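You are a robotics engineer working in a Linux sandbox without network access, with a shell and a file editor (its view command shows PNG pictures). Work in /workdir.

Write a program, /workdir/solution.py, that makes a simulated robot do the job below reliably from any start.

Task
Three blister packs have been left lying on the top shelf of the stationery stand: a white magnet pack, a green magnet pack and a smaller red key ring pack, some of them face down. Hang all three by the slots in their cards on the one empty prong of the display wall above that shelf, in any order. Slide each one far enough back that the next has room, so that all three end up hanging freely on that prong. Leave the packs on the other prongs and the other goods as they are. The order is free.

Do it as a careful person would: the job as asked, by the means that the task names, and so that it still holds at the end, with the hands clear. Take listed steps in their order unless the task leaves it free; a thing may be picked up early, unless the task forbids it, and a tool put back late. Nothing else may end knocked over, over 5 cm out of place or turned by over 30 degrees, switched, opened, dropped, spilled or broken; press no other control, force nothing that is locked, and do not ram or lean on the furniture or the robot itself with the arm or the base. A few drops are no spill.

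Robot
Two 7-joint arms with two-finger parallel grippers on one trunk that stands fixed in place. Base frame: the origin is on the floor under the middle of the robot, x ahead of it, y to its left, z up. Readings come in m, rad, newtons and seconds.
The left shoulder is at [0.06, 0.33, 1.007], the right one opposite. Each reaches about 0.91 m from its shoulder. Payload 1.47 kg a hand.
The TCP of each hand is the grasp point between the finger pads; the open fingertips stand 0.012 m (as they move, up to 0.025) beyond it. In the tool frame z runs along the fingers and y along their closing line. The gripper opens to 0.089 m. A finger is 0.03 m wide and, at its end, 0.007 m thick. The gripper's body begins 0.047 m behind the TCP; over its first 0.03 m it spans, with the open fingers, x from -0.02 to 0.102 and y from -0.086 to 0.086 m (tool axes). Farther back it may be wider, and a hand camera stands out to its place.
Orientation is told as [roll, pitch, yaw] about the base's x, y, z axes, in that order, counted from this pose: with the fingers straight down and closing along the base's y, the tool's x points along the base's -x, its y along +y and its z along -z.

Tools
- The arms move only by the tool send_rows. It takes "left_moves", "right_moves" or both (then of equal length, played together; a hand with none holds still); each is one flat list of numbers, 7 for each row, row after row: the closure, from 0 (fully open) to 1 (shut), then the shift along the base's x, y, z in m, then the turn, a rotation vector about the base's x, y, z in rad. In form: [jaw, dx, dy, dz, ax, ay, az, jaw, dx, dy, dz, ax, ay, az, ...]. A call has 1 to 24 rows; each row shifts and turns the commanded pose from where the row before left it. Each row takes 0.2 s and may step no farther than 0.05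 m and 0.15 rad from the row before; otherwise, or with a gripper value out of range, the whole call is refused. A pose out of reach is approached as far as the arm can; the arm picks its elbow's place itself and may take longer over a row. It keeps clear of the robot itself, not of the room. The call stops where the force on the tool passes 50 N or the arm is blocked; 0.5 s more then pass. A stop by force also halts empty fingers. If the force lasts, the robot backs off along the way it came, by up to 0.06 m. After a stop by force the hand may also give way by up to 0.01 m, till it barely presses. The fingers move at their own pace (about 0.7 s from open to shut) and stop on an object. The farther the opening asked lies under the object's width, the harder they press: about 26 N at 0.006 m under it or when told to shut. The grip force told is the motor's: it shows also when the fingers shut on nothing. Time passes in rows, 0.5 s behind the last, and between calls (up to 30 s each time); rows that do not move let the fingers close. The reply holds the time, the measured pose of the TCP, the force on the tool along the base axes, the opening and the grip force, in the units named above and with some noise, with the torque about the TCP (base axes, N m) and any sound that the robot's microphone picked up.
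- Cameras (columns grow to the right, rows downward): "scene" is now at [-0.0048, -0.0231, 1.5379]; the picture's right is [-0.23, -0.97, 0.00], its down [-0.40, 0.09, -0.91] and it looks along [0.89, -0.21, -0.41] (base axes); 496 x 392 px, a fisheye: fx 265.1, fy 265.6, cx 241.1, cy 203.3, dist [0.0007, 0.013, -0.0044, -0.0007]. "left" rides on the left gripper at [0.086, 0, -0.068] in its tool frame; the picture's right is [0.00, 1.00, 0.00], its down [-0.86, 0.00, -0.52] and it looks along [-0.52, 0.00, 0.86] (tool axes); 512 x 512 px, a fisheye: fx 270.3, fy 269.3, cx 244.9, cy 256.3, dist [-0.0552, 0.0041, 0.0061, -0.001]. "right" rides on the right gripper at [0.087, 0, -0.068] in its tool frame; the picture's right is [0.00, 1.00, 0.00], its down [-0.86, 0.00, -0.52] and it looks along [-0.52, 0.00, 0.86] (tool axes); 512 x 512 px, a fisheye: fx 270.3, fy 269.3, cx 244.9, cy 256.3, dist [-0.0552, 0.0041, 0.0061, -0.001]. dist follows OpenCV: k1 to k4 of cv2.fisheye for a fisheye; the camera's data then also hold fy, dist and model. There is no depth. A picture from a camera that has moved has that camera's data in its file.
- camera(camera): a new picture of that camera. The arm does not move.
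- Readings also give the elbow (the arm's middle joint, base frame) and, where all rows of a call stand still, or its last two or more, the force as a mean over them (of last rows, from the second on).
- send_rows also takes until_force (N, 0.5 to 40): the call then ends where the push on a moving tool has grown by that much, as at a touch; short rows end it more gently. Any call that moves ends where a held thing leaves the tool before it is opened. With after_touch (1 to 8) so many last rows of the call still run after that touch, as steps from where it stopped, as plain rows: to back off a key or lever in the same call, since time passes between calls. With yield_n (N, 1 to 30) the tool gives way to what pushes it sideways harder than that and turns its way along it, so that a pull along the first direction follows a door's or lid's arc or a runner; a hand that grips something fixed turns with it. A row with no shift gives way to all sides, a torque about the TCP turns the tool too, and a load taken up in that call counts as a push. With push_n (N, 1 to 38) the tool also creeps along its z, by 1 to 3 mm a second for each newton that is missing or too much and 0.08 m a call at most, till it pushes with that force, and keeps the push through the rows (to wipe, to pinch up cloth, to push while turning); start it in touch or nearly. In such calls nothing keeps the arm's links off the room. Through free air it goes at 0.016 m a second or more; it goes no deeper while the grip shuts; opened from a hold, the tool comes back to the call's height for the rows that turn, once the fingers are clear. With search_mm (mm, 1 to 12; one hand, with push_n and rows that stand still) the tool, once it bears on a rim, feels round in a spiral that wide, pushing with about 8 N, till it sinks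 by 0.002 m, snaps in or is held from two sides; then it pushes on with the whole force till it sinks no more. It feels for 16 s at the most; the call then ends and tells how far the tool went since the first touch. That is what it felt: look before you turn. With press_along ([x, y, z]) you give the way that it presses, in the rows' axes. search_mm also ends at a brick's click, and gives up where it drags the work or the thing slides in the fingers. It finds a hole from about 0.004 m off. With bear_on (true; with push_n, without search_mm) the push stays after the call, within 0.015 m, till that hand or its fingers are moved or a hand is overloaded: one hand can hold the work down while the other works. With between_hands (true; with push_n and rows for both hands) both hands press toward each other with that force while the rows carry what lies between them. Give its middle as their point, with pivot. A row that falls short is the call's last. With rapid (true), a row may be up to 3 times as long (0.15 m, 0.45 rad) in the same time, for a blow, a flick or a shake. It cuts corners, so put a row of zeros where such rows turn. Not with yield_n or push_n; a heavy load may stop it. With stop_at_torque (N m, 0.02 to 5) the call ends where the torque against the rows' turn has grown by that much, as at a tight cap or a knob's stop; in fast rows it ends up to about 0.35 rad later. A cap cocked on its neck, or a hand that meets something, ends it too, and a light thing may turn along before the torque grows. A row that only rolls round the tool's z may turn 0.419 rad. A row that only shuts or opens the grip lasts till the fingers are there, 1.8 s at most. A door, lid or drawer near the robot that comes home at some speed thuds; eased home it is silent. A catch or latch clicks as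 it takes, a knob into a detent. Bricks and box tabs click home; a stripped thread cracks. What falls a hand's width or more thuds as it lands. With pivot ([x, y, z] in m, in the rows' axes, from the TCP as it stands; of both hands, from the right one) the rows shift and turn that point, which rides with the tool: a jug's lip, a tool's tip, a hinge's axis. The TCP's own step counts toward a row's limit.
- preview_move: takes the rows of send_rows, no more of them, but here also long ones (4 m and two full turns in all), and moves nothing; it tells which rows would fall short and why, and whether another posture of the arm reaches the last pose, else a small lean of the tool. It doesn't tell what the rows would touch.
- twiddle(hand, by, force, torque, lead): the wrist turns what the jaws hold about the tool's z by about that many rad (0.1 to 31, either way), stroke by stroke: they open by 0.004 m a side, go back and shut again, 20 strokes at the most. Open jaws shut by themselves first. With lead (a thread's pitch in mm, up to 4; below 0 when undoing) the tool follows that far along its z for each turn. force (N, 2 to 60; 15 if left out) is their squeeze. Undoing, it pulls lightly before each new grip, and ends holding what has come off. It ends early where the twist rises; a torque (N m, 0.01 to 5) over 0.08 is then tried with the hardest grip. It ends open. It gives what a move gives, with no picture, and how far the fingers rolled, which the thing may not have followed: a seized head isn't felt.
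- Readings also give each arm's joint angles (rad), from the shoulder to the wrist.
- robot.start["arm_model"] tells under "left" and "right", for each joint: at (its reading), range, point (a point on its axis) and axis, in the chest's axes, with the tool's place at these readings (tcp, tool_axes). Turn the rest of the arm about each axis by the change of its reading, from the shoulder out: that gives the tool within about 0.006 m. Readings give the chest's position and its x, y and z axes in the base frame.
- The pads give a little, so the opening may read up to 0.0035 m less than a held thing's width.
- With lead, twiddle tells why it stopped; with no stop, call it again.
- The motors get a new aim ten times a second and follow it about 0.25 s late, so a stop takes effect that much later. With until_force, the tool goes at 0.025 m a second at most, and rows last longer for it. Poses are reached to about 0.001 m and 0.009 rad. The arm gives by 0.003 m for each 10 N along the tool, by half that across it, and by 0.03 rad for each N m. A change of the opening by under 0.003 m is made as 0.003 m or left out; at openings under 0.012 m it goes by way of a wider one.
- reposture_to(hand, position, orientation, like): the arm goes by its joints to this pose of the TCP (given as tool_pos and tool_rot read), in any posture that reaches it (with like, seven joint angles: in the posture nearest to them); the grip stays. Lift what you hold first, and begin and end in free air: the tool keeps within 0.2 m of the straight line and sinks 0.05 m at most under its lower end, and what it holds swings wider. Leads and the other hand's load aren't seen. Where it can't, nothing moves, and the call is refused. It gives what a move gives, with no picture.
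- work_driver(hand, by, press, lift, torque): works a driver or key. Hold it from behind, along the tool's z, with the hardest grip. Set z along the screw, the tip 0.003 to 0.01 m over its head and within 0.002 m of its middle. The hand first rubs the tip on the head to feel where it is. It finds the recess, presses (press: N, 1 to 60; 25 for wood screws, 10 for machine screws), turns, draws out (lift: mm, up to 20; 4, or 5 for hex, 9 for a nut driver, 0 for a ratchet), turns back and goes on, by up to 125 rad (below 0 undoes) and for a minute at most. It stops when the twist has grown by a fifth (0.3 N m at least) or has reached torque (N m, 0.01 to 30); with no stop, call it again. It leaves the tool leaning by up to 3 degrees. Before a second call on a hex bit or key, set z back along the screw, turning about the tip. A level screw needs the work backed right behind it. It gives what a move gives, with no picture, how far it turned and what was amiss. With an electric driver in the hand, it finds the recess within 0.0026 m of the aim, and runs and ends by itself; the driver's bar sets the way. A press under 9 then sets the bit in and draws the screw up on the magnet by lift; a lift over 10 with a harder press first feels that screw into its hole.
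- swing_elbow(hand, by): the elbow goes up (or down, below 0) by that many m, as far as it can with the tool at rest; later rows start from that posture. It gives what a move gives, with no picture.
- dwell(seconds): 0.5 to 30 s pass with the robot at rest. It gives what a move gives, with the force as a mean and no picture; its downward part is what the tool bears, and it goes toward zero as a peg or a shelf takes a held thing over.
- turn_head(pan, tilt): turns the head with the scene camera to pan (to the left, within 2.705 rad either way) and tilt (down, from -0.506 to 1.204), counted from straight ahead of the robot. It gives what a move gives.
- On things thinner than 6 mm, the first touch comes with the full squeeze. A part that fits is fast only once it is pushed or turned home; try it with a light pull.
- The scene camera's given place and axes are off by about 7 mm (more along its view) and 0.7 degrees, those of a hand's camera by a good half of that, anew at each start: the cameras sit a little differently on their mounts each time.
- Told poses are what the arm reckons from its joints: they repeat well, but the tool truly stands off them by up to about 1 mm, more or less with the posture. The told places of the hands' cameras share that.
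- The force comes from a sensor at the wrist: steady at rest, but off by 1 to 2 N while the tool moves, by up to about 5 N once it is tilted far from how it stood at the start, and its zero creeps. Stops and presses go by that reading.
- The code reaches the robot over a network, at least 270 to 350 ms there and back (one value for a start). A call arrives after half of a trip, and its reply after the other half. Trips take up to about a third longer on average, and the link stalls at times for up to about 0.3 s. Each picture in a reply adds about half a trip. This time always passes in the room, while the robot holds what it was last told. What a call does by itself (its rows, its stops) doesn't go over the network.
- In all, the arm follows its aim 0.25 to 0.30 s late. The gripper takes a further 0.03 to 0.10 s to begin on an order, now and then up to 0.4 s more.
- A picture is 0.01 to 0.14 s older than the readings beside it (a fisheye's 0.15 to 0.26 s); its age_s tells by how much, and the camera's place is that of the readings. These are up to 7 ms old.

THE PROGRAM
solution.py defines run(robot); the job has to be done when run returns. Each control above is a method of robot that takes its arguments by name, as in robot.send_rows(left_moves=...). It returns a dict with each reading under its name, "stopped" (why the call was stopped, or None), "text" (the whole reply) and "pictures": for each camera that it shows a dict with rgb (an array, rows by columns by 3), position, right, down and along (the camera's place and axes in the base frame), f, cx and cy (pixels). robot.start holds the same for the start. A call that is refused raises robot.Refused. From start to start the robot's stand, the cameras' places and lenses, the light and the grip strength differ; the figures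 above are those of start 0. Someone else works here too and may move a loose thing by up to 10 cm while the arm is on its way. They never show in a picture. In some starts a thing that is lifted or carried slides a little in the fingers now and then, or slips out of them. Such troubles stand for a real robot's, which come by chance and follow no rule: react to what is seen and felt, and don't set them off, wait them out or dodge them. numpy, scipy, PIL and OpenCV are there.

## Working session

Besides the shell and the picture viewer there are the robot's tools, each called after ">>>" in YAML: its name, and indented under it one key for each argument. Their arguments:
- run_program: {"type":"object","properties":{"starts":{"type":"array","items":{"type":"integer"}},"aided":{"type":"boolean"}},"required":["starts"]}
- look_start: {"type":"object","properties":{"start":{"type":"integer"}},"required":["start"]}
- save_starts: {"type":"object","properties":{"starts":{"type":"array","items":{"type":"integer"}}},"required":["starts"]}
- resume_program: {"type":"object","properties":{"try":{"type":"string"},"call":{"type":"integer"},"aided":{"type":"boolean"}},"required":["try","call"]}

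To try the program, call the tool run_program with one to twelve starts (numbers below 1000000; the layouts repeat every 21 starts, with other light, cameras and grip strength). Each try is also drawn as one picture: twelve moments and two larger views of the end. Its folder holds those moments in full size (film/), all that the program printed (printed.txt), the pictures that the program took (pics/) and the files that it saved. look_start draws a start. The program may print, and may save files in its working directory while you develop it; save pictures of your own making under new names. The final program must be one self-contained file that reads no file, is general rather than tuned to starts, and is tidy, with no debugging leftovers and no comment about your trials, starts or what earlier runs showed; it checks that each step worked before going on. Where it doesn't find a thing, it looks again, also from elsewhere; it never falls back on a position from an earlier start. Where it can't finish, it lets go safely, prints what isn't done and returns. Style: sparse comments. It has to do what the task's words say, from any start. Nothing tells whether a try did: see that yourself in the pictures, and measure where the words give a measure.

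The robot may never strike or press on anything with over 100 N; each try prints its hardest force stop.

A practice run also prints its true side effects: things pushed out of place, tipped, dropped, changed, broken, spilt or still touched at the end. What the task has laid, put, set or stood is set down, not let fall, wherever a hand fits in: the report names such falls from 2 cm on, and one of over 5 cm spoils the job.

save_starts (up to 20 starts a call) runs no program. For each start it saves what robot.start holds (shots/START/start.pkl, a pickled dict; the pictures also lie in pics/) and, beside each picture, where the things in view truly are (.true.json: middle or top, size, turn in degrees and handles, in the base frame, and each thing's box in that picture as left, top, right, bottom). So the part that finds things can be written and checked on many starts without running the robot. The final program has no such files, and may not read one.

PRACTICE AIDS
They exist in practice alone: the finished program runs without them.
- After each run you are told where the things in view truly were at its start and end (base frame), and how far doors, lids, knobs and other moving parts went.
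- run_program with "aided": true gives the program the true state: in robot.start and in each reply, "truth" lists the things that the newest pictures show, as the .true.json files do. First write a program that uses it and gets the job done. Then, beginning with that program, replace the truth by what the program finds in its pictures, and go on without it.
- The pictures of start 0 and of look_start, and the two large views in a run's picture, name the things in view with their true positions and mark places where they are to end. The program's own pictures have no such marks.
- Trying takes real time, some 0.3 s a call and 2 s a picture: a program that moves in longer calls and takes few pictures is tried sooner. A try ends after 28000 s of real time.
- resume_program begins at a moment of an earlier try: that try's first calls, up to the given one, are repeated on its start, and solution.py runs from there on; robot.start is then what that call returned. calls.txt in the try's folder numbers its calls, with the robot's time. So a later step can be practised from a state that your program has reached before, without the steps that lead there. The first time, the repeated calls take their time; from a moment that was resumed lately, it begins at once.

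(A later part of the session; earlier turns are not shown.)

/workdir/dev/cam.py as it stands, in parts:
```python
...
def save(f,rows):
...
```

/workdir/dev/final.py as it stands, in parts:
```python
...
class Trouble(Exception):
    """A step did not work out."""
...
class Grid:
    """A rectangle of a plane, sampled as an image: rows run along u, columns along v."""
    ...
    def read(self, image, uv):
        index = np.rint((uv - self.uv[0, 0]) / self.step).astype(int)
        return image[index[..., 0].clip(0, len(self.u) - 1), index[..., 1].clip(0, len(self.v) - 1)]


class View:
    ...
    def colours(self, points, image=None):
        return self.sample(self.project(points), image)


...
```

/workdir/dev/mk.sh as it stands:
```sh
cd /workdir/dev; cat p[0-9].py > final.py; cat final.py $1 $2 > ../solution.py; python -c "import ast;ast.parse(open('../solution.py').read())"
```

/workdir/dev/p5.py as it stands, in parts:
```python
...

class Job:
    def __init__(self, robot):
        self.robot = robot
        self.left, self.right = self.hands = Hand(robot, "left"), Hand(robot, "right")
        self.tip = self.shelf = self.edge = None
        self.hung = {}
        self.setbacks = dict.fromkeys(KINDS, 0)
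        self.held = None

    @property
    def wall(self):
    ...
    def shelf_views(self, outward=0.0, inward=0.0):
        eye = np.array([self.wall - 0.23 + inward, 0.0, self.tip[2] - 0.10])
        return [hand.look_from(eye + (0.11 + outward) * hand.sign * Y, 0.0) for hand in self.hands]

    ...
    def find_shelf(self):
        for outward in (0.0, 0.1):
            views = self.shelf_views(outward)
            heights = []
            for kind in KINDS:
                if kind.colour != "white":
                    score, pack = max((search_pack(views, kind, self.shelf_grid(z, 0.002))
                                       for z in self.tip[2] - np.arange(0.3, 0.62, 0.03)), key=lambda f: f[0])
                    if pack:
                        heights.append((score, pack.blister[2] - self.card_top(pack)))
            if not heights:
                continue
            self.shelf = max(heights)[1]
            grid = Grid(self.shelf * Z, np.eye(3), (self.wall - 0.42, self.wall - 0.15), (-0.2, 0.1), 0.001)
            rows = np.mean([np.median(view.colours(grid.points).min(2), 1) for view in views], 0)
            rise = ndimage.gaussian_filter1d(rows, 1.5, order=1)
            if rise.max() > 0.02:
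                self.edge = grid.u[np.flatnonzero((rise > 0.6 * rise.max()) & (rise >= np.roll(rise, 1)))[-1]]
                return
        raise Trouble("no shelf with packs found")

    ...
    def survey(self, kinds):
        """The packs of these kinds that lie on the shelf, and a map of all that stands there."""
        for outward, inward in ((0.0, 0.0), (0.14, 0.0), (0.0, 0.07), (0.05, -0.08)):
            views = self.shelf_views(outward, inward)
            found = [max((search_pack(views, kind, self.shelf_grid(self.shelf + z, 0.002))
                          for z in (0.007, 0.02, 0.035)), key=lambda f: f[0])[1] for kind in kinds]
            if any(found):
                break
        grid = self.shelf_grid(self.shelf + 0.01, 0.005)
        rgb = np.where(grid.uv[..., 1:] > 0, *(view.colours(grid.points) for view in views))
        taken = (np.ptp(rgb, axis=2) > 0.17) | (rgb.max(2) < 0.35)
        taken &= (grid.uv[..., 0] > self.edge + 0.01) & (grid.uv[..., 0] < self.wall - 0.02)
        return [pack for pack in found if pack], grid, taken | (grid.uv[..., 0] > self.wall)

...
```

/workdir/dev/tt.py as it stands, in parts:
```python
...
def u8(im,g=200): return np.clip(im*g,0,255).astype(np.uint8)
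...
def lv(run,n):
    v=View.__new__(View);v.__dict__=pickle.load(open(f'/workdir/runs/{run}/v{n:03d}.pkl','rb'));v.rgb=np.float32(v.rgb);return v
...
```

>>> run_program:
  starts: [0]

```text
start 0: the program crashed; ended at 63 s after 40 calls; force stops 0; side effects: none; picture: runs/013_start0/film.png
truly, at the start (base frame, m): magnet pack middle [0.56, 0.23, 0.785], turned 180.0 degrees; empty shop hook top [0.67, 0.0, 1.24], turned -90.0 degrees; magnet pack middle [0.53, -0.108, 0.785], turned 180.0 degrees; key ring pack middle [0.53, -0.268, 0.785], turned 180.0 degrees; twine pack middle [0.649, 0.162, 1.402], turned -90.0 degrees; padlock pack middle [0.649, 0.0, 1.402], turned -90.0 degrees; eraser pack middle [0.649, -0.163, 1.402], turned -90.0 degrees; binder clip pack middle [0.649, 0.162, 1.162], turned -90.0 degrees; padlock pack middle [0.679, 0.0, 1.402], turned -90.0 degrees; key tag pack middle [0.649, -0.163, 1.162], turned -90.0 degrees; binder clip pack middle [0.679, 0.162, 1.162], turned -90.0 degrees; twine pack middle [0.648, -0.325, 1.402], turned -90.0 degrees; eraser pack middle [0.649, 0.325, 1.402], turned -90.0 degrees; binder clip pack middle [0.648, -0.325, 1.162], turned -90.0 degrees; key tag pack middle [0.649, 0.325, 1.162], turned -90.0 degrees
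truly, at the end (base frame, m): magnet pack middle [0.56, 0.23, 0.785], turned 180.0 degrees; empty shop hook top [0.67, 0.0, 1.24], turned -90.0 degrees; magnet pack middle [0.598, -0.103, 0.785], turned 180.0 degrees; key ring pack middle [0.53, -0.268, 0.785], turned 180.0 degrees; binder clip pack middle [0.649, 0.162, 1.162], turned -90.0 degrees; key tag pack middle [0.649, -0.163, 1.162], turned -90.0 degrees; binder clip pack middle [0.679, 0.162, 1.162], turned -90.0 degrees; binder clip pack middle [0.648, -0.325, 1.162], turned -90.0 degrees; key tag pack middle [0.649, 0.325, 1.162], turned -90.0 degrees; binder clip pack middle [0.678, -0.325, 1.162], turned -90.0 degrees; sticky notes middle [0.474, 0.267, 0.805], turned -86.0 degrees; sticky notes middle [0.474, 0.267, 0.795], turned -86.0 degrees; sticky notes middle [0.474, 0.267, 0.785], turned -86.0 degrees; sticky notes middle [0.475, 0.363, 0.795], turned -93.0 degrees; sticky notes middle [0.474, -0.396, 0.805], turned -87.0 degrees; sticky notes middle [0.475, 0.363, 0.785], turned -93.0 degrees
Trying again: the green magnet pack is not where it should be
Traceback (most recent call last):
  File "solution.py", line 1045, in run
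    t=_tm.time();_run(robot);_say('real',round(_tm.time()-t),'cpu',round(_tm.process_time()))
                 ~~~~^^^^^^^
  File "solution.py", line 994, in run
    job.work()
    ~~~~~~~~^^
  File "solution.py", line 977, in work
    plans = [(*self.plan(pack, [other for other in packs if other is not pack], grid, taken), pack.kind)
               ~~~~~~~~~^^^^^^^^^^^^^^^^^^^^^^^^^^^^^^^^^^^^^^^^^^^^^^^^^^^^^^^^^^^^^^^^^^^^
  File "solution.py", line 1013, in g
    try: r=f(self,*a,**k)
           ~^^^^^^^^^^^^^
  File "solution.py", line 670, in plan
    stops = stops[np.linalg.norm(stops - start, axis=1) > 0.04]
                                 ~~~~~~^~~~~~~
ValueError: operands could not be broadcast together with shapes (0,) (2,)
```

```bash
cd /workdir/runs/013_start0; cut -c1-190 log.txt
```

```text
  view 1 left
mount [-0.9, 0.9, 6.8]
  view 2 right
mount [2.4, -1.2, -4.4]
   r 4.1  [298.6, -360.2, 1198.8] e [-1.4, -0.2, -1.2] [3.0, -0.0, -1.0] F [-0.2, 0.0, 0.1] w 0.0888 q [0.4, -0.7, -0.2, 1.9, -0.2, 1.9, -1.4] 
   l 7.6  [364.2, 157.6, 1347.9] e [0.9, 1.1, 0.3] [-0.0, 2.0, 1.0] F [-0.4, 0.2, -0.3] w 0.0888 q [0.3, -0.6, 0.3, 1.7, -0.2, 1.4, -1.1] 
  view 3 left
   l 9.9  [364.1, 16.8, 1347.7] e [0.8, 0.3, 0.1] [3.0, 4.0, 0.0] F [-0.2, 0.0, 0.0] w 0.0888 q [0.2, -0.3, 0.7, 1.4, -0.3, 1.5, -0.8] 
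  view 4 left
   l 13.4  [470.2, 56.0, 1318.7] e [0.6, 0.3, 0.2] [2.0, 4.0, -2.0] F [-0.1, 0.9, -0.6] w 0.0888 q [0.2, -0.2, 0.5, 1.5, -0.3, 1.3, -0.9] 
  view 5 left
   l 15.6  [559.5, 15.9, 1288.9] e [0.4, -0.0, 0.2] [3.0, 6.0, -2.0] F [0.5, 0.3, 0.0] w 0.0888 q [0.2, 0.1, 0.6, 1.2, -0.5, 1.3, -0.8] 
  view 6 left
   l 17.5  [534.5, 67.2, 1253.8] e [0.2, 1.4, 0.4] [2.0, 2.0, 0.0] F [-0.5, 0.2, -0.1] w 0.0888 q [0.1, -0.2, 0.5, 1.6, -0.3, 1.1, -0.9] 
  view 7 left
   l 19.5  [585.4, 102.0, 1308.2] e [0.1, 0.6, 0.6] [2.0, 4.0, -2.0] F [-0.6, 0.2, 0.2] w 0.0888 q [0.1, 0.0, 0.5, 1.3, -0.4, 1.2, -1.0] 
  view 8 left
   l 21.9  [561.1, 86.5, 1287.6] e [1.1, 0.3, -0.2] [2.0, 2.0, -2.0] F [-0.5, 0.2, 0.0] w 0.0888 q [0.1, -0.1, 0.5, 1.5, -0.3, 1.2, -1.0] 
  view 9 left
tip [616.8, 2.6, 1240.2] yaw [0.0, 0.0, -4.4]
   l 24.4  [450.5, 183.4, 1210.0] e [0.8, 0.8, -0.2] [-3.0, -2.0, -2.0] F [-0.1, 0.1, -0.3] w 0.0888 q [0.0, -0.1, 0.3, 1.4, 0.0, 1.8, -1.2] 
   l 26.2  [490.3, 196.6, 1072.2] e [0.6, 0.1, -0.0] [-1.0, 0.0, -2.0] F [-0.1, 0.0, 0.0] w 0.0888 q [0.0, -0.1, 0.3, 1.8, 0.0, 1.4, -1.3] 
  view 10 left
   r 29.8  [489.1, -197.0, 1072.1] e [-0.7, -0.5, -0.1] [2.0, 0.0, 6.0] F [-0.3, -0.2, 0.0] w 0.0888 q [0.5, -0.1, -0.2, 1.9, -0.0, 1.4, -1.3] 
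  view 11 right
shelf 779.0 edge 489.8
   l 35.1  [490.0, 196.6, 1072.5] e [0.3, 0.1, 0.3] [-1.0, -2.0, -2.0] F [-0.1, -0.2, -0.1] w 0.0888 q [0.0, -0.1, 0.3, 1.8, 0.0, 1.4, -1.3] 
  view 12 left
   r 37.5  [489.3, -196.1, 1071.1] e [-0.5, 0.4, -1.1] [0.0, 0.0, 6.0] F [-0.1, -0.3, -0.1] w 0.0888 q [0.5, -0.1, -0.2, 1.9, -0.0, 1.4, -1.3] 
  view 13 right
survey green pos[529.0, -33.7, 789.7] yaw90.6 tilt1.9 up0 sup0.98
survey white pos[560.7, 160.4, 784.0] yaw-89.9 tilt0.4 up1 sup0.96
survey red pos[531.0, -222.7, 786.6] yaw90.3 tilt0.3 up0 sup1.00
plan green 0.63
plan white 155.55
plan red 517.41
== slide green pos[529.0, -33.7, 789.7] yaw90.6 tilt1.9 up0 sup0.98 0 1.582 -1.582 [ 0.54 -0.05]
   l 45.5  [300.6, 360.2, 1110.2] e [0.6, 0.2, -0.0] [-3.0, -2.0, -0.0] F [0.0, -0.2, 0.2] w 0.0888 q [-0.1, -0.8, -0.0, 2.3, -0.0, 1.6, -1.7] 
   r 47.4  [519.5, -122.9, 977.6] e [-0.2, 0.7, -1.4] [-0.0, 2.0, 4.0] F [-0.2, -0.2, -0.2] w 0.072 q [0.5, 0.1, -0.1, 1.9, 0.0, 1.2, -1.2] 
   r 48.8  [530.0, -123.1, 887.9] e [0.1, 0.6, -1.1] [-2.0, 4.0, 2.0] F [-0.2, 0.0, 0.1] w 0.072 q [0.5, 0.2, -0.1, 2.0, 0.0, 0.9, -1.2] 
  view 14 right
track green pos[530.4, -32.7, 788.5] yaw90.4 tilt0.5 up0 sup1.00 d [0.9, -1.4, -1.2]
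   r 50.6  [530.6, -122.3, 839.6] e [-0.4, 0.5, -0.9] [0.0, 0.0, -3.0] F [-0.2, -0.2, 0.2] w 0.072 q [0.5, 0.3, -0.1, 2.0, 0.0, 0.8, -1.2] 
   r 52.5  [530.9, -122.2, 816.6] e [-0.1, 0.6, -0.9] [0.0, 0.0, -3.0] F [0.1, -0.1, 0.0] w 0.072 q [0.5, 0.4, -0.1, 2.1, 0.0, 0.7, -1.2] 
   r 54.2 STOP  the row's line, as far along as the tool got [531.3, -121.9, 808.9] e [0.0, 0.0, 0.0] [0.0, 0.0, 0.0] F [0.0, -0.2, 0.4] w 0.072 q [0.5, 0.4, -0.1, 2.1, 0.0, 0.7, -1.2] 
  view 15 right
   r 55.8  [531.2, -121.9, 808.9] e [-0.1, -0.0, 0.0] [-0.0, 2.0, -0.0] F [-0.1, -0.2, 0.2] w 0.072 q [0.5, 0.4, -0.1, 2.1, 0.0, 0.7, -1.2] 
   r 57.5  [530.1, -122.2, 928.8] e [-1.2, -0.3, -0.2] [0.0, 0.0, -0.0] F [0.0, -0.2, -0.1] w 0.072 q [0.5, 0.2, -0.1, 1.9, 0.0, 1.0, -1.2] 
!! slide Trouble('the green magnet pack is not where it should be')
   l 60.5  [489.5, 197.4, 1073.0] e [-0.2, 0.9, 0.8] [-2.0, -2.0, -2.0] F [-0.2, 0.0, 0.0] w 0.0888 q [0.0, -0.1, 0.3, 1.8, 0.0, 1.4, -1.3] 
  view 16 left
   r 62.8  [488.6, -197.2, 1071.8] e [-1.2, -0.7, -0.4] [2.0, -2.0, 4.0] F [0.2, -0.2, -0.8] w 0.072 q [0.4, -0.1, -0.1, 1.9, -0.0, 1.4, -1.3] 
  view 17 right
survey green pos[596.4, -28.3, 789.2] yaw90.7 tilt3.1 up0 sup0.93
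survey white pos[561.0, 160.4, 782.5] yaw-89.8 tilt1.2 up1 sup0.96
survey red pos[530.1, -223.2, 786.5] yaw90.4 tilt0.5 up0 sup1.00
!! plan ValueError('operands could not be broadcast together with shapes (0,) (2,) ')
```

```bash
cd /workdir/dev; cat > v.py <<'E'
from tt import *
G=Grid(.78*Z,np.eye(3),(.3,.76),(-.5,.5),.001)
rows=[[u8(lv('013_start0',n).colours(G.points))[::-1,::-1]] for n in (10,11)]
cam.save('/tmp/b.png',rows)
G=Grid(.779*Z,np.eye(3),(.3,.57),(-.2,.1),.001)
for n in (10,11):
    c=lv('013_start0',n).colours(G.points).min(2)
    print(np.round(np.percentile(c,75,axis=1)[90:200:3],2))
E
python v.py
```

```text
[0.41 0.41 0.42 0.48 0.49 0.51 0.6  0.97 0.98 0.97 0.97 0.97 0.97 0.96 0.95 0.94 0.94 0.94 0.94 0.94 0.94 0.93 0.93 0.93 0.93 0.92 0.93 0.92 0.92 0.92 0.92 0.92 0.92
 0.92 0.92 0.92 0.92]
[0.62 0.61 0.6  0.6  0.61 0.6  0.61 1.01 1.08 1.07 1.06 1.06 1.06 1.06 1.06 1.06 1.06 1.06 1.06 1.06 1.06 1.06 1.06 1.06 1.05 1.04 1.03 1.02 1.01 0.99 0.98 0.97 0.97
 0.96 0.96 0.95 0.95]
```

View /tmp/b.png

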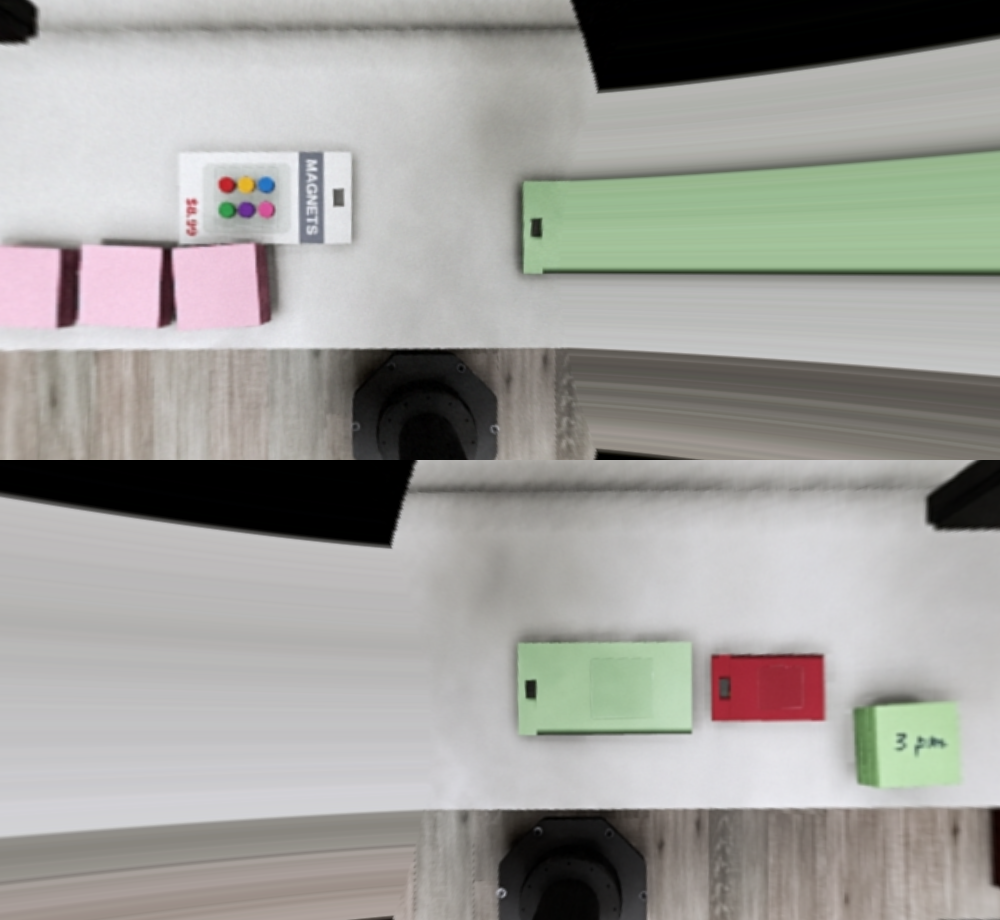

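```bash
cd /workdir/dev; python - <<'E'
s=open('p5.py').read()
a=s.index("            grid = Grid(self.shelf * Z, np.eye(3), (self.wall - 0.42, self.wall - 0.15)");b=s.index("        raise Trouble(\"no shelf with packs found\")")
s=s[:a]+'''            grid = Grid(self.shelf * Z, np.eye(3), (self.wall - 0.42, self.wall - 0.2), (-0.25, 0.25), 0.001)
            rise = ndimage.gaussian_filter1d(np.percentile(joined(views, grid).min(2), 70, axis=1), 1.5, order=1)
            if rise.max() > 0.02:
                self.edge = grid.u[rise.argmax()]
                return
'''+s[b:]
s=s.replace("rgb = np.where(grid.uv[..., 1:] > 0, *(view.colours(grid.points) for view in views))","rgb = joined(views, grid)")
s=s.replace("(0.11 + outward) * hand.sign","(0.06 + outward) * hand.sign")
s=s.replace('''

class Job:''','''

def joined(views, grid):
    """One picture of the shelf from a left and a right view."""
    return np.where(grid.uv[..., 1:] > 0, *(view.colours(grid.points) for view in views))


class Job:''')
open('p5.py','w').write(s)
E
sh mk.sh dbg.py
```

```text
(no output)
```

>>> run_program:
  starts: [0]

```text
start 0: the program ran to its end; ended at 437 s after 232 calls; force stops 0; side effects: none; picture: runs/014_start0/film.png
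truly, at the start (base frame, m): magnet pack middle [0.56, 0.23, 0.785], turned 180.0 degrees; empty shop hook top [0.67, 0.0, 1.24], turned -90.0 degrees; magnet pack middle [0.53, -0.108, 0.785], turned 180.0 degrees; key ring pack middle [0.53, -0.268, 0.785], turned 180.0 degrees; twine pack middle [0.649, 0.162, 1.402], turned -90.0 degrees; padlock pack middle [0.649, 0.0, 1.402], turned -90.0 degrees; eraser pack middle [0.649, -0.163, 1.402], turned -90.0 degrees; binder clip pack middle [0.649, 0.162, 1.162], turned -90.0 degrees; padlock pack middle [0.679, 0.0, 1.402], turned -90.0 degrees; key tag pack middle [0.649, -0.163, 1.162], turned -90.0 degrees; binder clip pack middle [0.679, 0.162, 1.162], turned -90.0 degrees; twine pack middle [0.648, -0.325, 1.402], turned -90.0 degrees; eraser pack middle [0.649, 0.325, 1.402], turned -90.0 degrees; binder clip pack middle [0.648, -0.325, 1.162], turned -90.0 degrees; key tag pack middle [0.649, 0.325, 1.162], turned -90.0 degrees
truly, at the end (base frame, m): magnet pack middle [0.644, -0.001, 1.162], turned -90.0 degrees; empty shop hook top [0.67, 0.0, 1.24], turned -90.0 degrees; magnet pack middle [0.668, -0.001, 1.162], turned -90.0 degrees; key ring pack middle [0.692, -0.001, 1.192], turned -90.0 degrees; key tag pack middle [0.649, 0.325, 1.162], turned -90.0 degrees; sticky notes middle [0.474, -0.396, 0.805], turned -87.0 degrees; binder clip pack middle [0.648, -0.325, 1.162], turned -90.0 degrees; sticky notes middle [0.475, 0.363, 0.795], turned -93.0 degrees; sticky notes middle [0.474, -0.396, 0.795], turned -87.0 degrees; sticky notes middle [0.474, 0.267, 0.805], turned -86.0 degrees; sticky notes middle [0.475, 0.363, 0.785], turned -93.0 degrees; sticky notes middle [0.474, -0.396,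 0.785], turned -87.0 degrees; sticky notes middle [0.474, 0.267, 0.795], turned -86.0 degrees; sticky notes middle [0.475, 0.459, 0.795], turned -93.0 degrees; magnet pack middle [0.649, 0.487, 1.162], turned -90.0 degrees; magnet pack middle [0.648, -0.488, 1.162], turned -90.0 degrees
Trying again: the green magnet pack is not where it should be
The green magnet pack hangs on the prong.
The white magnet pack hangs on the prong.
The red key ring pack hangs on the prong.
```

View /workdir/runs/014_start0/film.png

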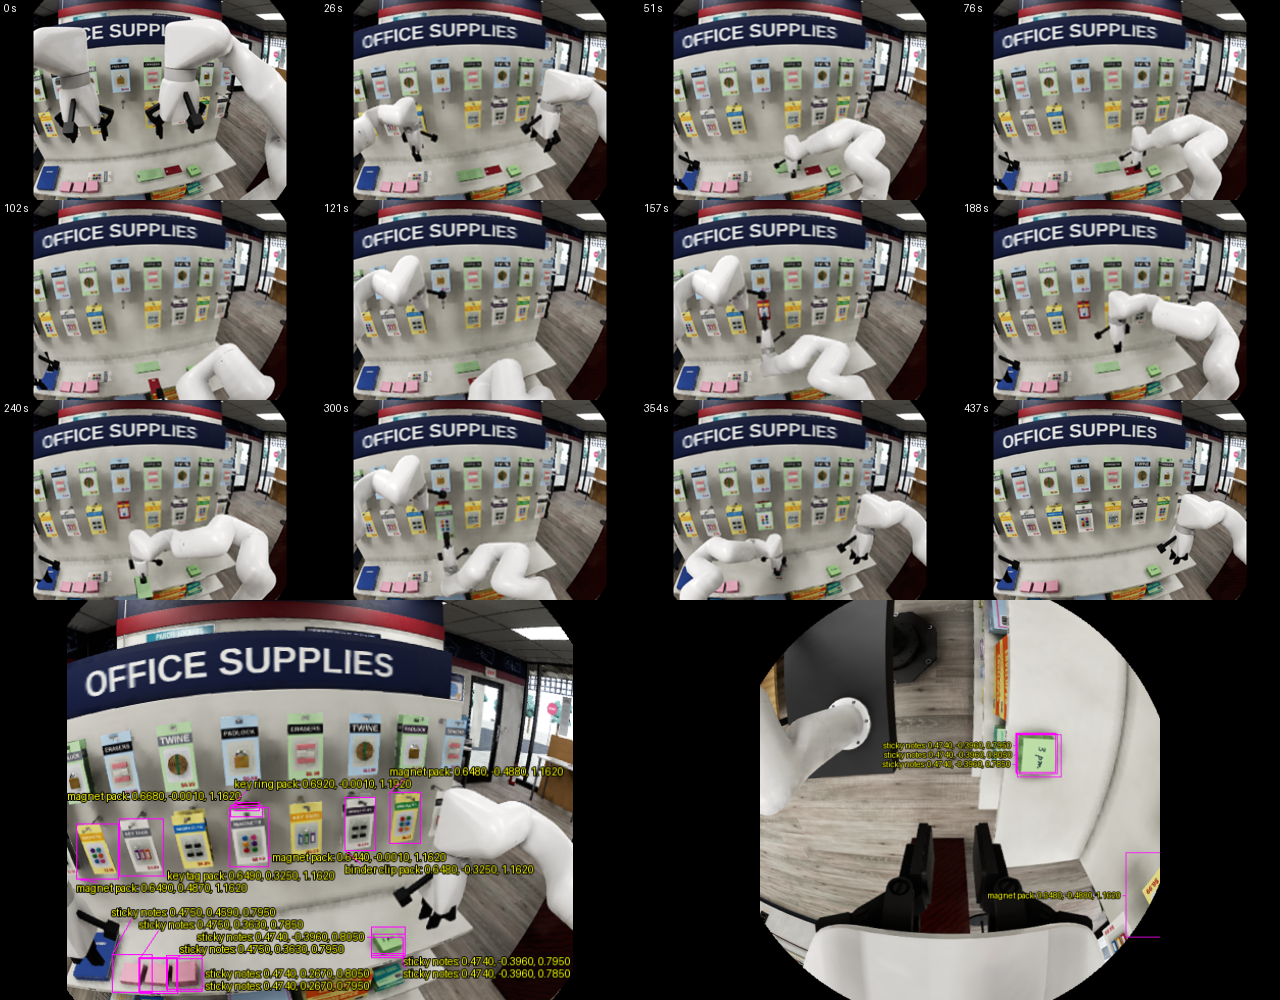

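```bash
cd /workdir/runs/014_start0; cp ../../dev/final.py /workdir/dev/keep_v1.py; sed -n '22,175p' log.txt | sed 's/ q \[.*\]//; s/STOP.*got/STOP/' | grep -v "^  view" | cut -c1-130
```

```text
   l 25.7  [490.2, 146.4, 1073.0] e [0.9, -0.1, 0.7] [0.0, 4.0, -5.0] F [0.0, 0.0, 0.0] w 0.0888 
   r 28.9  [488.3, -145.9, 1071.1] e [-0.9, 0.6, -1.2] [2.0, -3.0, -1.0] F [-0.4, -0.4, -0.1] w 0.0888 
shelf 781.1 edge 411.3
   l 34.5  [489.9, 146.5, 1072.9] e [0.6, 0.0, 0.6] [-2.0, 0.0, -5.0] F [-0.4, -0.3, -0.2] w 0.0888 
   r 36.0  [488.3, -145.9, 1071.0] e [-0.9, 0.6, -1.3] [2.0, -3.0, -1.0] F [-0.2, -0.4, -0.2] w 0.0888 
survey green pos[529.2, -34.8, 790.2] yaw90.4 tilt1.3 up0 sup0.98
survey white pos[561.6, 159.6, 782.9] yaw-89.9 tilt1.1 up1 sup0.96
survey red pos[530.3, -223.7, 788.9] yaw90.3 tilt0.3 up0 sup1.00
plan green 0.71
plan white 147.33
plan red 325.42
== slide green pos[529.2, -34.8, 790.2] yaw90.4 tilt1.3 up0 sup0.98 0 1.578 -1.578 [ 0.461 -0.05 ]
   l 44.3  [301.3, 359.4, 1110.7] e [1.3, -0.6, 0.4] [-2.0, 2.0, -5.0] F [-0.2, -0.4, 0.0] w 0.0888 
   r 45.7  [518.8, -123.8, 980.1] e [-0.5, 1.0, -1.0] [0.0, 0.0, -0.0] F [-0.1, 0.0, 0.0] w 0.072 
   r 47.1  [528.8, -124.5, 889.6] e [-1.1, 0.3, -1.5] [-0.0, 1.0, -0.0] F [-0.2, -0.3, -0.1] w 0.072 
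track green pos[530.4, -34.0, 788.6] yaw90.3 tilt0.0 up0 sup1.00 d [0.8, -1.2, -1.6]
   r 49.0  [530.3, -123.6, 841.9] e [-0.6, 0.4, -0.7] [0.0, 0.0, 2.0] F [0.0, 0.2, 0.3] w 0.072 
   r 50.8  [530.1, -123.7, 818.0] e [-0.8, 0.3, -1.6] [0.0, 0.0, 2.0] F [0.1, -0.2, 0.0] w 0.072 
   r 52.8 STOP [530.9, -123.7, 808.8] e [0.0, 0.0, 0.0] [0.0, 0.0, 0.0] F [0.2, -0.1, 0.2] w 0.072 
   r 54.4  [530.8, -123.7, 808.8] e [-0.1, -0.0, 0.0] [-0.0, 2.0, 0.0] F [0.1, -0.2, 0.0] w 0.072 
   r 56.1  [529.6, -122.9, 930.7] e [-1.3, 0.8, -0.4] [0.0, -0.0, -0.0] F [-0.1, -0.1, -0.2] w 0.072 
!! slide Trouble('the green magnet pack is not where it should be')
   l 59.3  [489.9, 147.4, 1072.3] e [0.6, 0.9, 0.0] [-2.0, 0.0, -5.0] F [-0.2, -0.1, -0.1] w 0.0888 
   r 62.2  [489.3, -146.5, 1071.4] e [0.1, 0.0, -0.9] [3.0, 2.0, -1.0] F [-0.3, -0.3, -0.1] w 0.072 
survey green pos[602.0, -30.1, 791.7] yaw89.2 tilt2.4 up0 sup1.00
survey white pos[561.3, 159.4, 783.3] yaw-90.1 tilt1.2 up1 sup0.96
survey red pos[530.7, -224.0, 787.8] yaw90.2 tilt0.3 up0 sup1.00
plan green 3.16
plan white 11.44
plan red 1.64
== slide red pos[530.7, -224.0, 787.8] yaw90.2 tilt0.3 up0 sup1.00 0 1.574 -1.574 [ 0.461 -0.12 ]
   l 70.4  [300.7, 359.4, 1111.2] e [0.7, -0.6, 0.9] [-2.0, 2.0, -5.0] F [-0.1, 0.1, 0.2] w 0.0888 
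   r 73.0  [518.1, -276.3, 982.0] e [-1.2, 1.7, 0.9] [5.0, 2.0, -4.0] F [0.2, 0.2, -0.4] w 0.0559 
   r 74.5  [530.1, -277.3, 891.7] e [-0.8, 0.8, 0.6] [2.0, 2.0, -4.0] F [-0.3, -0.1, 0.3] w 0.0559 
track red pos[530.3, -223.9, 787.9] yaw90.3 tilt0.2 up0 sup1.00 d [0.2, 0.4, 0.0]
   r 76.2  [530.0, -276.8, 846.1] e [-0.6, 1.1, 0.0] [2.0, 2.0, -6.0] F [-0.3, -0.4, -0.1] w 0.0559 
   r 78.1  [529.9, -276.5, 823.3] e [-0.7, 1.4, 0.2] [2.0, 2.0, -5.0] F [0.0, 0.1, -0.2] w 0.0559 
   r 80.3 STOP [530.2, -276.9, 810.1] e [0.0, 0.0, 0.0] [0.0, 0.0, 0.0] F [-0.5, 0.1, 0.2] w 0.0559 
track red pos[530.9, -223.9, 788.3] yaw90.3 tilt0.1 up0 sup0.81 d [-0.1, -0.6, 0.4]
   r 81.9  [530.3, -276.9, 810.1] e [0.1, 0.0, 0.2] [0.0, 0.0, 0.0] F [-0.3, -0.1, -0.1] w 0.0559 
   r 83.2  [531.1, -276.5, 811.9] e [0.9, 0.4, 2.0] [-0.0, -2.0, -1.0] F [0.1, 0.3, 2.8] w 0.0451 
   r 85.0  [530.9, -276.4, 812.6] e [0.7, 0.5, 2.7] [-2.0, -5.0, 4.0] F [0.7, 0.8, 3.3] w 0.042 
   r 90.0  [461.9, -120.2, 812.3] e [0.6, -0.2, 2.4] [-2.0, -3.0, -1.0] F [0.9, -1.5, 4.3] w 0.042 
track red pos[514.6, -120.2, 786.8] yaw0.1 tilt0.6 up0 sup0.77 d [0.2, -0.2, -1.0]
   r 92.0  [428.1, -120.3, 812.2] e [0.7, -0.3, 2.3] [-2.0, -5.0, 1.0] F [1.5, -0.3, 3.3] w 0.042 
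track red pos[480.8, -120.0, 786.9] yaw0.2 tilt0.6 up0 sup0.76 d [-0.1, 0.1, 0.1]
   r 94.2  [427.6, -120.5, 812.1] e [0.2, -0.5, 2.2] [0.0, -1.0, 1.0] F [-0.1, -0.4, -0.2] w 0.0556 
   r 95.9  [426.8, -120.7, 930.2] e [-0.6, -0.7, 0.1] [0.0, -3.0, 1.0] F [0.1, -0.1, -0.2] w 0.0556 
track red pos[481.1, -120.0, 787.8] yaw0.2 tilt0.5 up0 sup1.00 d [0.3, -0.0, 1.0]
== hang red pos[481.1, -120.0, 787.8] yaw0.2 tilt0.5 up0 sup1.00
   l 97.5  [300.7, 359.5, 1111.1] e [0.7, -0.5, 0.8] [-2.0, 2.0, -5.0] F [0.0, -0.2, 0.0] w 0.0888 
   r 99.1  [350.9, -121.0, 980.2] e [-0.4, -0.6, 0.1] [0.0, -3.0, 1.0] F [0.1, 0.1, -0.2] w 0.0244 
   r 102.0  [326.2, -119.8, 877.7] e [-0.1, 0.6, 0.1] [-4.0, -1.0, 1.0] F [-0.5, -1.4, -1.2] w 0.0244 
== pinch red pos[481.1, -120.0, 787.8] yaw0.2 tilt0.5 up0 sup1.00
   r 104.6  [325.8, -121.2, 796.7] e [-0.5, -0.8, 9.1] [-4.0, -1.0, 1.0] F [0.0, -1.4, -1.0] w 0.0244 
   l 108.6  [450.9, -53.4, 983.6] e [-0.3, 0.5, 1.5] [-2.0, 0.0, -5.0] F [-0.1, 0.0, 0.1] w 0.0888 
track red pos[480.5, -120.2, 788.2] yaw0.2 tilt0.4 up0 sup1.00 d [-0.6, -0.1, 0.3]
   r 110.2  [330.9, -121.6, 796.6] e [0.2, -0.8, 9.0] [-4.0, -1.0, -0.0] F [-0.2, -1.5, -0.9] w 0.0244 
   r 113.1  [376.0, -121.2, 796.6] e [0.3, -0.6, 9.0] [-4.0, -1.0, -0.0] F [-0.4, -1.1, -0.6] w 0.0244 
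   r 114.3  [375.8, -121.3, 796.6] e [0.1, -0.7, 9.0] [-4.0, -0.0, -0.0] F [-0.4, -1.3, -0.6] w 0.0029 
track red pos[481.8, -120.6, 797.4] yaw-0.2 tilt0.8 up0 sup0.94 d [1.2, -0.4, 9.2]
held [0.3, 0.8, 106.0] ang -0.4 slot-tip [-134.5, -121.8, -444.4] shelf 780.1
== present red pos[481.1, -120.0, 787.8] yaw0.2 tilt0.5 up0 sup1.00
   l 118.2  [448.9, 180.4, 1210.0] e [-0.3, -0.7, -0.3] [-2.0, 2.0, -5.0] F [-0.1, 0.0, -0.1] w 0.0888 
   l 121.0  [559.3, 88.2, 1287.5] e [-0.2, 0.5, -0.3] [2.0, -1.0, -2.0] F [0.0, 0.1, 0.4] w 0.0 
   r 122.2  [375.5, -121.3, 816.2] e [-0.2, -0.7, 8.6] [-2.0, -0.0, -0.0] F [0.0, -1.4, -0.9] w 0.0029 
   r 124.9  [440.7, -119.6, 948.3] e [-0.6, 0.4, 8.2] [-4.0, -0.0, 4.0] F [0.0, -1.3, -1.0] w 0.0029 
   r 130.6  [441.1, -119.6, 948.3] e [-0.2, 0.4, 8.2] [3.0, -1.0, -3.0] F [-0.2, -1.1, -0.7] w 0.0029 
   r 133.9  [517.5, 2.7, 1214.1] e [0.5, 0.5, 9.1] [-1.0, -1.0, -3.0] F [-0.3, -1.7, -1.3] w 0.0029 
== thread 0.076
track red pos[601.0, -0.7, 1269.4] yaw-0.4 tilt32.7 up1 sup0.87 d [-5.9, -2.1, -0.2]
held [2.5, -1.3, 100.2] ang -0.2 slot-tip [-14.4, -1.8, 27.9] shelf 780.1
   r 136.1  [530.3, 3.6, 1205.7] e [-0.1, -0.3, 8.9] [1.0, -1.0, -4.0] F [-0.2, -1.8, -1.0] w 0.0029 
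track red pos[613.8, 0.3, 1260.9] yaw-0.4 tilt32.8 up1 sup0.87 d [-0.1, -0.1, -0.1]
held [2.6, -1.2, 100.1] ang -0.0 slot-tip [-1.7, -0.8, 19.3] shelf 780.1
   r 137.6  [530.2, 3.5, 1205.4] e [-0.2, -0.3, 8.4] [4.0, -2.0, 3.0] F [-0.3, -2.2, -1.1] w 0.0029 
track red pos[613.7, 1.0, 1260.6] yaw0.1 tilt32.8 up1 sup0.87 d [0.0, 0.1, -0.0]
held [2.5, -1.1, 100.1] ang -0.1 slot-tip [-1.8, -0.1, 19.1] shelf 780.1
   r 139.2  [530.1, 3.5, 1205.5] e [-0.2, -0.3, 8.5] [3.0, -2.0, 4.0] F [-0.3, -2.1, -1.2] w 0.0029 
track red pos[613.7, 1.1, 1260.7] yaw0.1 tilt32.7 up1 sup0.89 d [0.0, 0.1, -0.1]
held [2.4, -1.0, 100.1] ang -0.1 slot-tip [-1.8, -0.1, 19.1] shelf 780.1
   r 140.8  [530.1, 3.6, 1205.5] e [-0.2, -0.0, 8.4] [3.0, -2.0, 3.0] F [-0.5, -2.1, -1.3] w 0.0029 
track red pos[613.7, 1.0, 1260.6] yaw0.1 tilt32.7 up1 sup0.89 d [0.0, -0.2, -0.0]
held [2.6, -1.0, 100.1] ang -0.1 slot-tip [-1.8, -0.2, 19.1] shelf 780.1
   r 142.8  [533.3, 4.1, 1197.3] e [0.1, 0.3, 9.2] [3.0, -2.0, 3.0] F [-0.4, -1.7, -1.4] w 0.0029 
   r 146.4 STOP [567.0, 4.1, 1162.3] e [0.0, 0.0, 0.0] [0.0, 0.0, 0.0] F [-3.0, -1.7, -1.3] w 0.0029 
track red pos[617.3, 1.0, 1249.0] yaw-0.5 tilt59.5 up1 sup0.96 d [0.1, 0.1, 1.3]
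held [2.5, -2.3, 100.2] ang -0.1 slot-tip [2.4, -0.2, 8.0] shelf 780.1
   r 150.3  [534.0, 3.3, 1187.1] e [0.2, -0.5, 0.1] [-1.0, 9.0, -2.0] F [-0.1, -1.8, -1.3] w 0.0029 
   r 153.8  [575.2, 3.4, 1154.1] e [1.5, -0.4, 0.7] [-3.0, 9.0, -1.0] F [-0.8, -1.8, -1.5] w 0.0029 
   r 157.5  [640.4, 3.2, 1154.4] e [0.7, -0.6, 1.0] [-3.0, 9.0, -1.0] F [-0.8, -1.9, -1.7] w 0.0029 
   r 159.0 STOP [639.8, 3.0, 1151.4] e [0.0, 0.0, 0.0] [0.0, 0.0, 0.0] F [-0.8, -1.9, -1.0] w 0.0029 
== let_hang
   r 160.3  [639.8, 3.0, 1151.4] e [0.0, -0.0, 0.0] [-0.0, 0.0, 0.0] F [-0.8, -1.7, -1.4] w 0.0199 
   r 163.2  [661.1, 3.8, 1112.4] e [0.0, 0.7, 0.3] [0.0, 0.0, 0.0] F [-0.8, -1.9, -1.3] w 0.0199 
== withdraw
   r 164.6  [661.2, 3.9, 1112.3] e [0.1, 0.8, 0.2] [-0.0, 0.0, 0.0] F [-0.7, -1.9, -1.1] w 0.0248 
   r 166.0  [611.1, 3.5, 1117.2] e [0.0, 0.4, 0.1] [-2.0, 1.0, -0.0] F [-0.5, -1.7, -1.4] w 0.0248 
   r 167.9  [420.9, 2.9, 1070.3] e [-0.4, -0.2, 0.0] [-3.0, -1.0, 0.0] F [-0.3, -1.2, -0.7] w 0.0248 
   r 169.9  [351.2, 3.5, 920.1] e [-0.1, 0.5, -0.0] [2.0, 1.0, 2.0] F [-0.1, -1.1, -0.9] w 0.0248 
   r 172.9  [341.3, -160.4, 1000.4] e [0.1, -0.4, 0.3] [2.0, 3.0, -5.0] F [-0.2, 0.0, -0.3] w 0.0248 
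hanging red 76.0 78.5
   l 175.4  [448.6, 181.2, 1210.2] e [-0.6, 0.1, -0.1] [4.0, -4.0, -3.0] F [0.2, -0.3, 0.2] w 0.0 
   l 177.0  [488.6, 145.7, 1071.6] e [-0.7, -0.8, -0.7] [5.0, -0.0, -3.0] F [0.1, -0.4, 0.6] w 0.0 
   r 179.5  [489.3, -147.1, 1072.1] e [0.1, -0.6, -0.2] [0.0, 5.0, -3.0] F [0.0, 0.1, -0.2] w 0.0248 
survey green pos[601.3, -30.0, 790.7] yaw89.3 tilt1.8 up0 sup0.81
survey white pos[562.1, 160.3, 783.1] yaw-90.0 tilt2.0 up1 sup0.88
plan green 3.15
plan white 10.07
== pull green pos[601.3, -30.0, 790.7] yaw89.3 tilt1.8 up0 sup0.81 [ 0.551 -0.12 ]
   l 187.6  [300.4, 358.6, 1110.2] e [0.4, -1.4, -0.1] [2.0, -0.0, -4.0] F [0.0, -0.3, 0.4] w 0.0 
   r 189.2  [519.1, -120.2, 980.2] e [-0.2, -0.2, 0.1] [0.0, 2.0, -3.0] F [0.0, -0.3, 0.2] w 0.0 
   r 190.7  [560.9, -119.9, 900.3] e [0.6, 0.1, 0.2] [0.0, 2.0, -3.0] F [0.2, 0.1, 0.2] w 0.0 
track green pos[603.0, -29.9, 787.8] yaw88.9 tilt0.5 up0 sup0.94 d [0.1, -1.8, -2.8]
   r 192.6  [600.1, -119.8, 848.6] e [-0.2, 0.1, -0.8] [0.0, 2.0, -3.0] F [0.2, -0.1, -0.1] w 0.0 
   r 194.5  [600.4, -120.4, 825.9] e [0.1, -0.5, -0.5] [0.0, 2.0, -3.0] F [-0.3, -0.3, 0.1] w 0.0 
   r 196.6 STOP [600.7, -120.2, 814.8] e [0.0, 0.0, 0.0] [0.0, 0.0, 0.0] F [0.2, 0.0, 0.4] w 0.0 
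track green pos[603.2, -29.7, 788.0] yaw88.9 tilt0.2 up0 sup0.77 d [0.2, -0.2, 0.1]
   r 199.8  [554.4, -118.9, 814.7] e [2.7, 1.3, 1.9] [2.0, -11.0, 1.0] F [2.2, 0.3, 5.4] w 0.0 
   r 201.4  [539.2, -120.5, 926.5] e [-0.1, -0.2, -3.6] [-0.0, -0.0, 1.0] F [-0.3, -0.3, -0.5] w 0.0 
   l 204.7  [488.8, 146.8, 1072.4] e [-0.5, 0.3, 0.1] [2.0, -0.0, -4.0] F [0.0, -0.1, 0.3] w 0.0 
   r 206.8  [489.5, -146.4, 1068.1] e [0.3, 0.1, -4.2] [3.0, -7.0, 2.0] F [0.2, -0.3, -0.5] w 0.0 
survey green pos[554.1, -29.6, 790.3] yaw89.2 tilt1.9 up0 sup0.96
survey white pos[561.6, 159.5, 783.0] yaw-89.9 tilt0.2 up1 sup0.97
plan green 0.96
plan white 97.69
```

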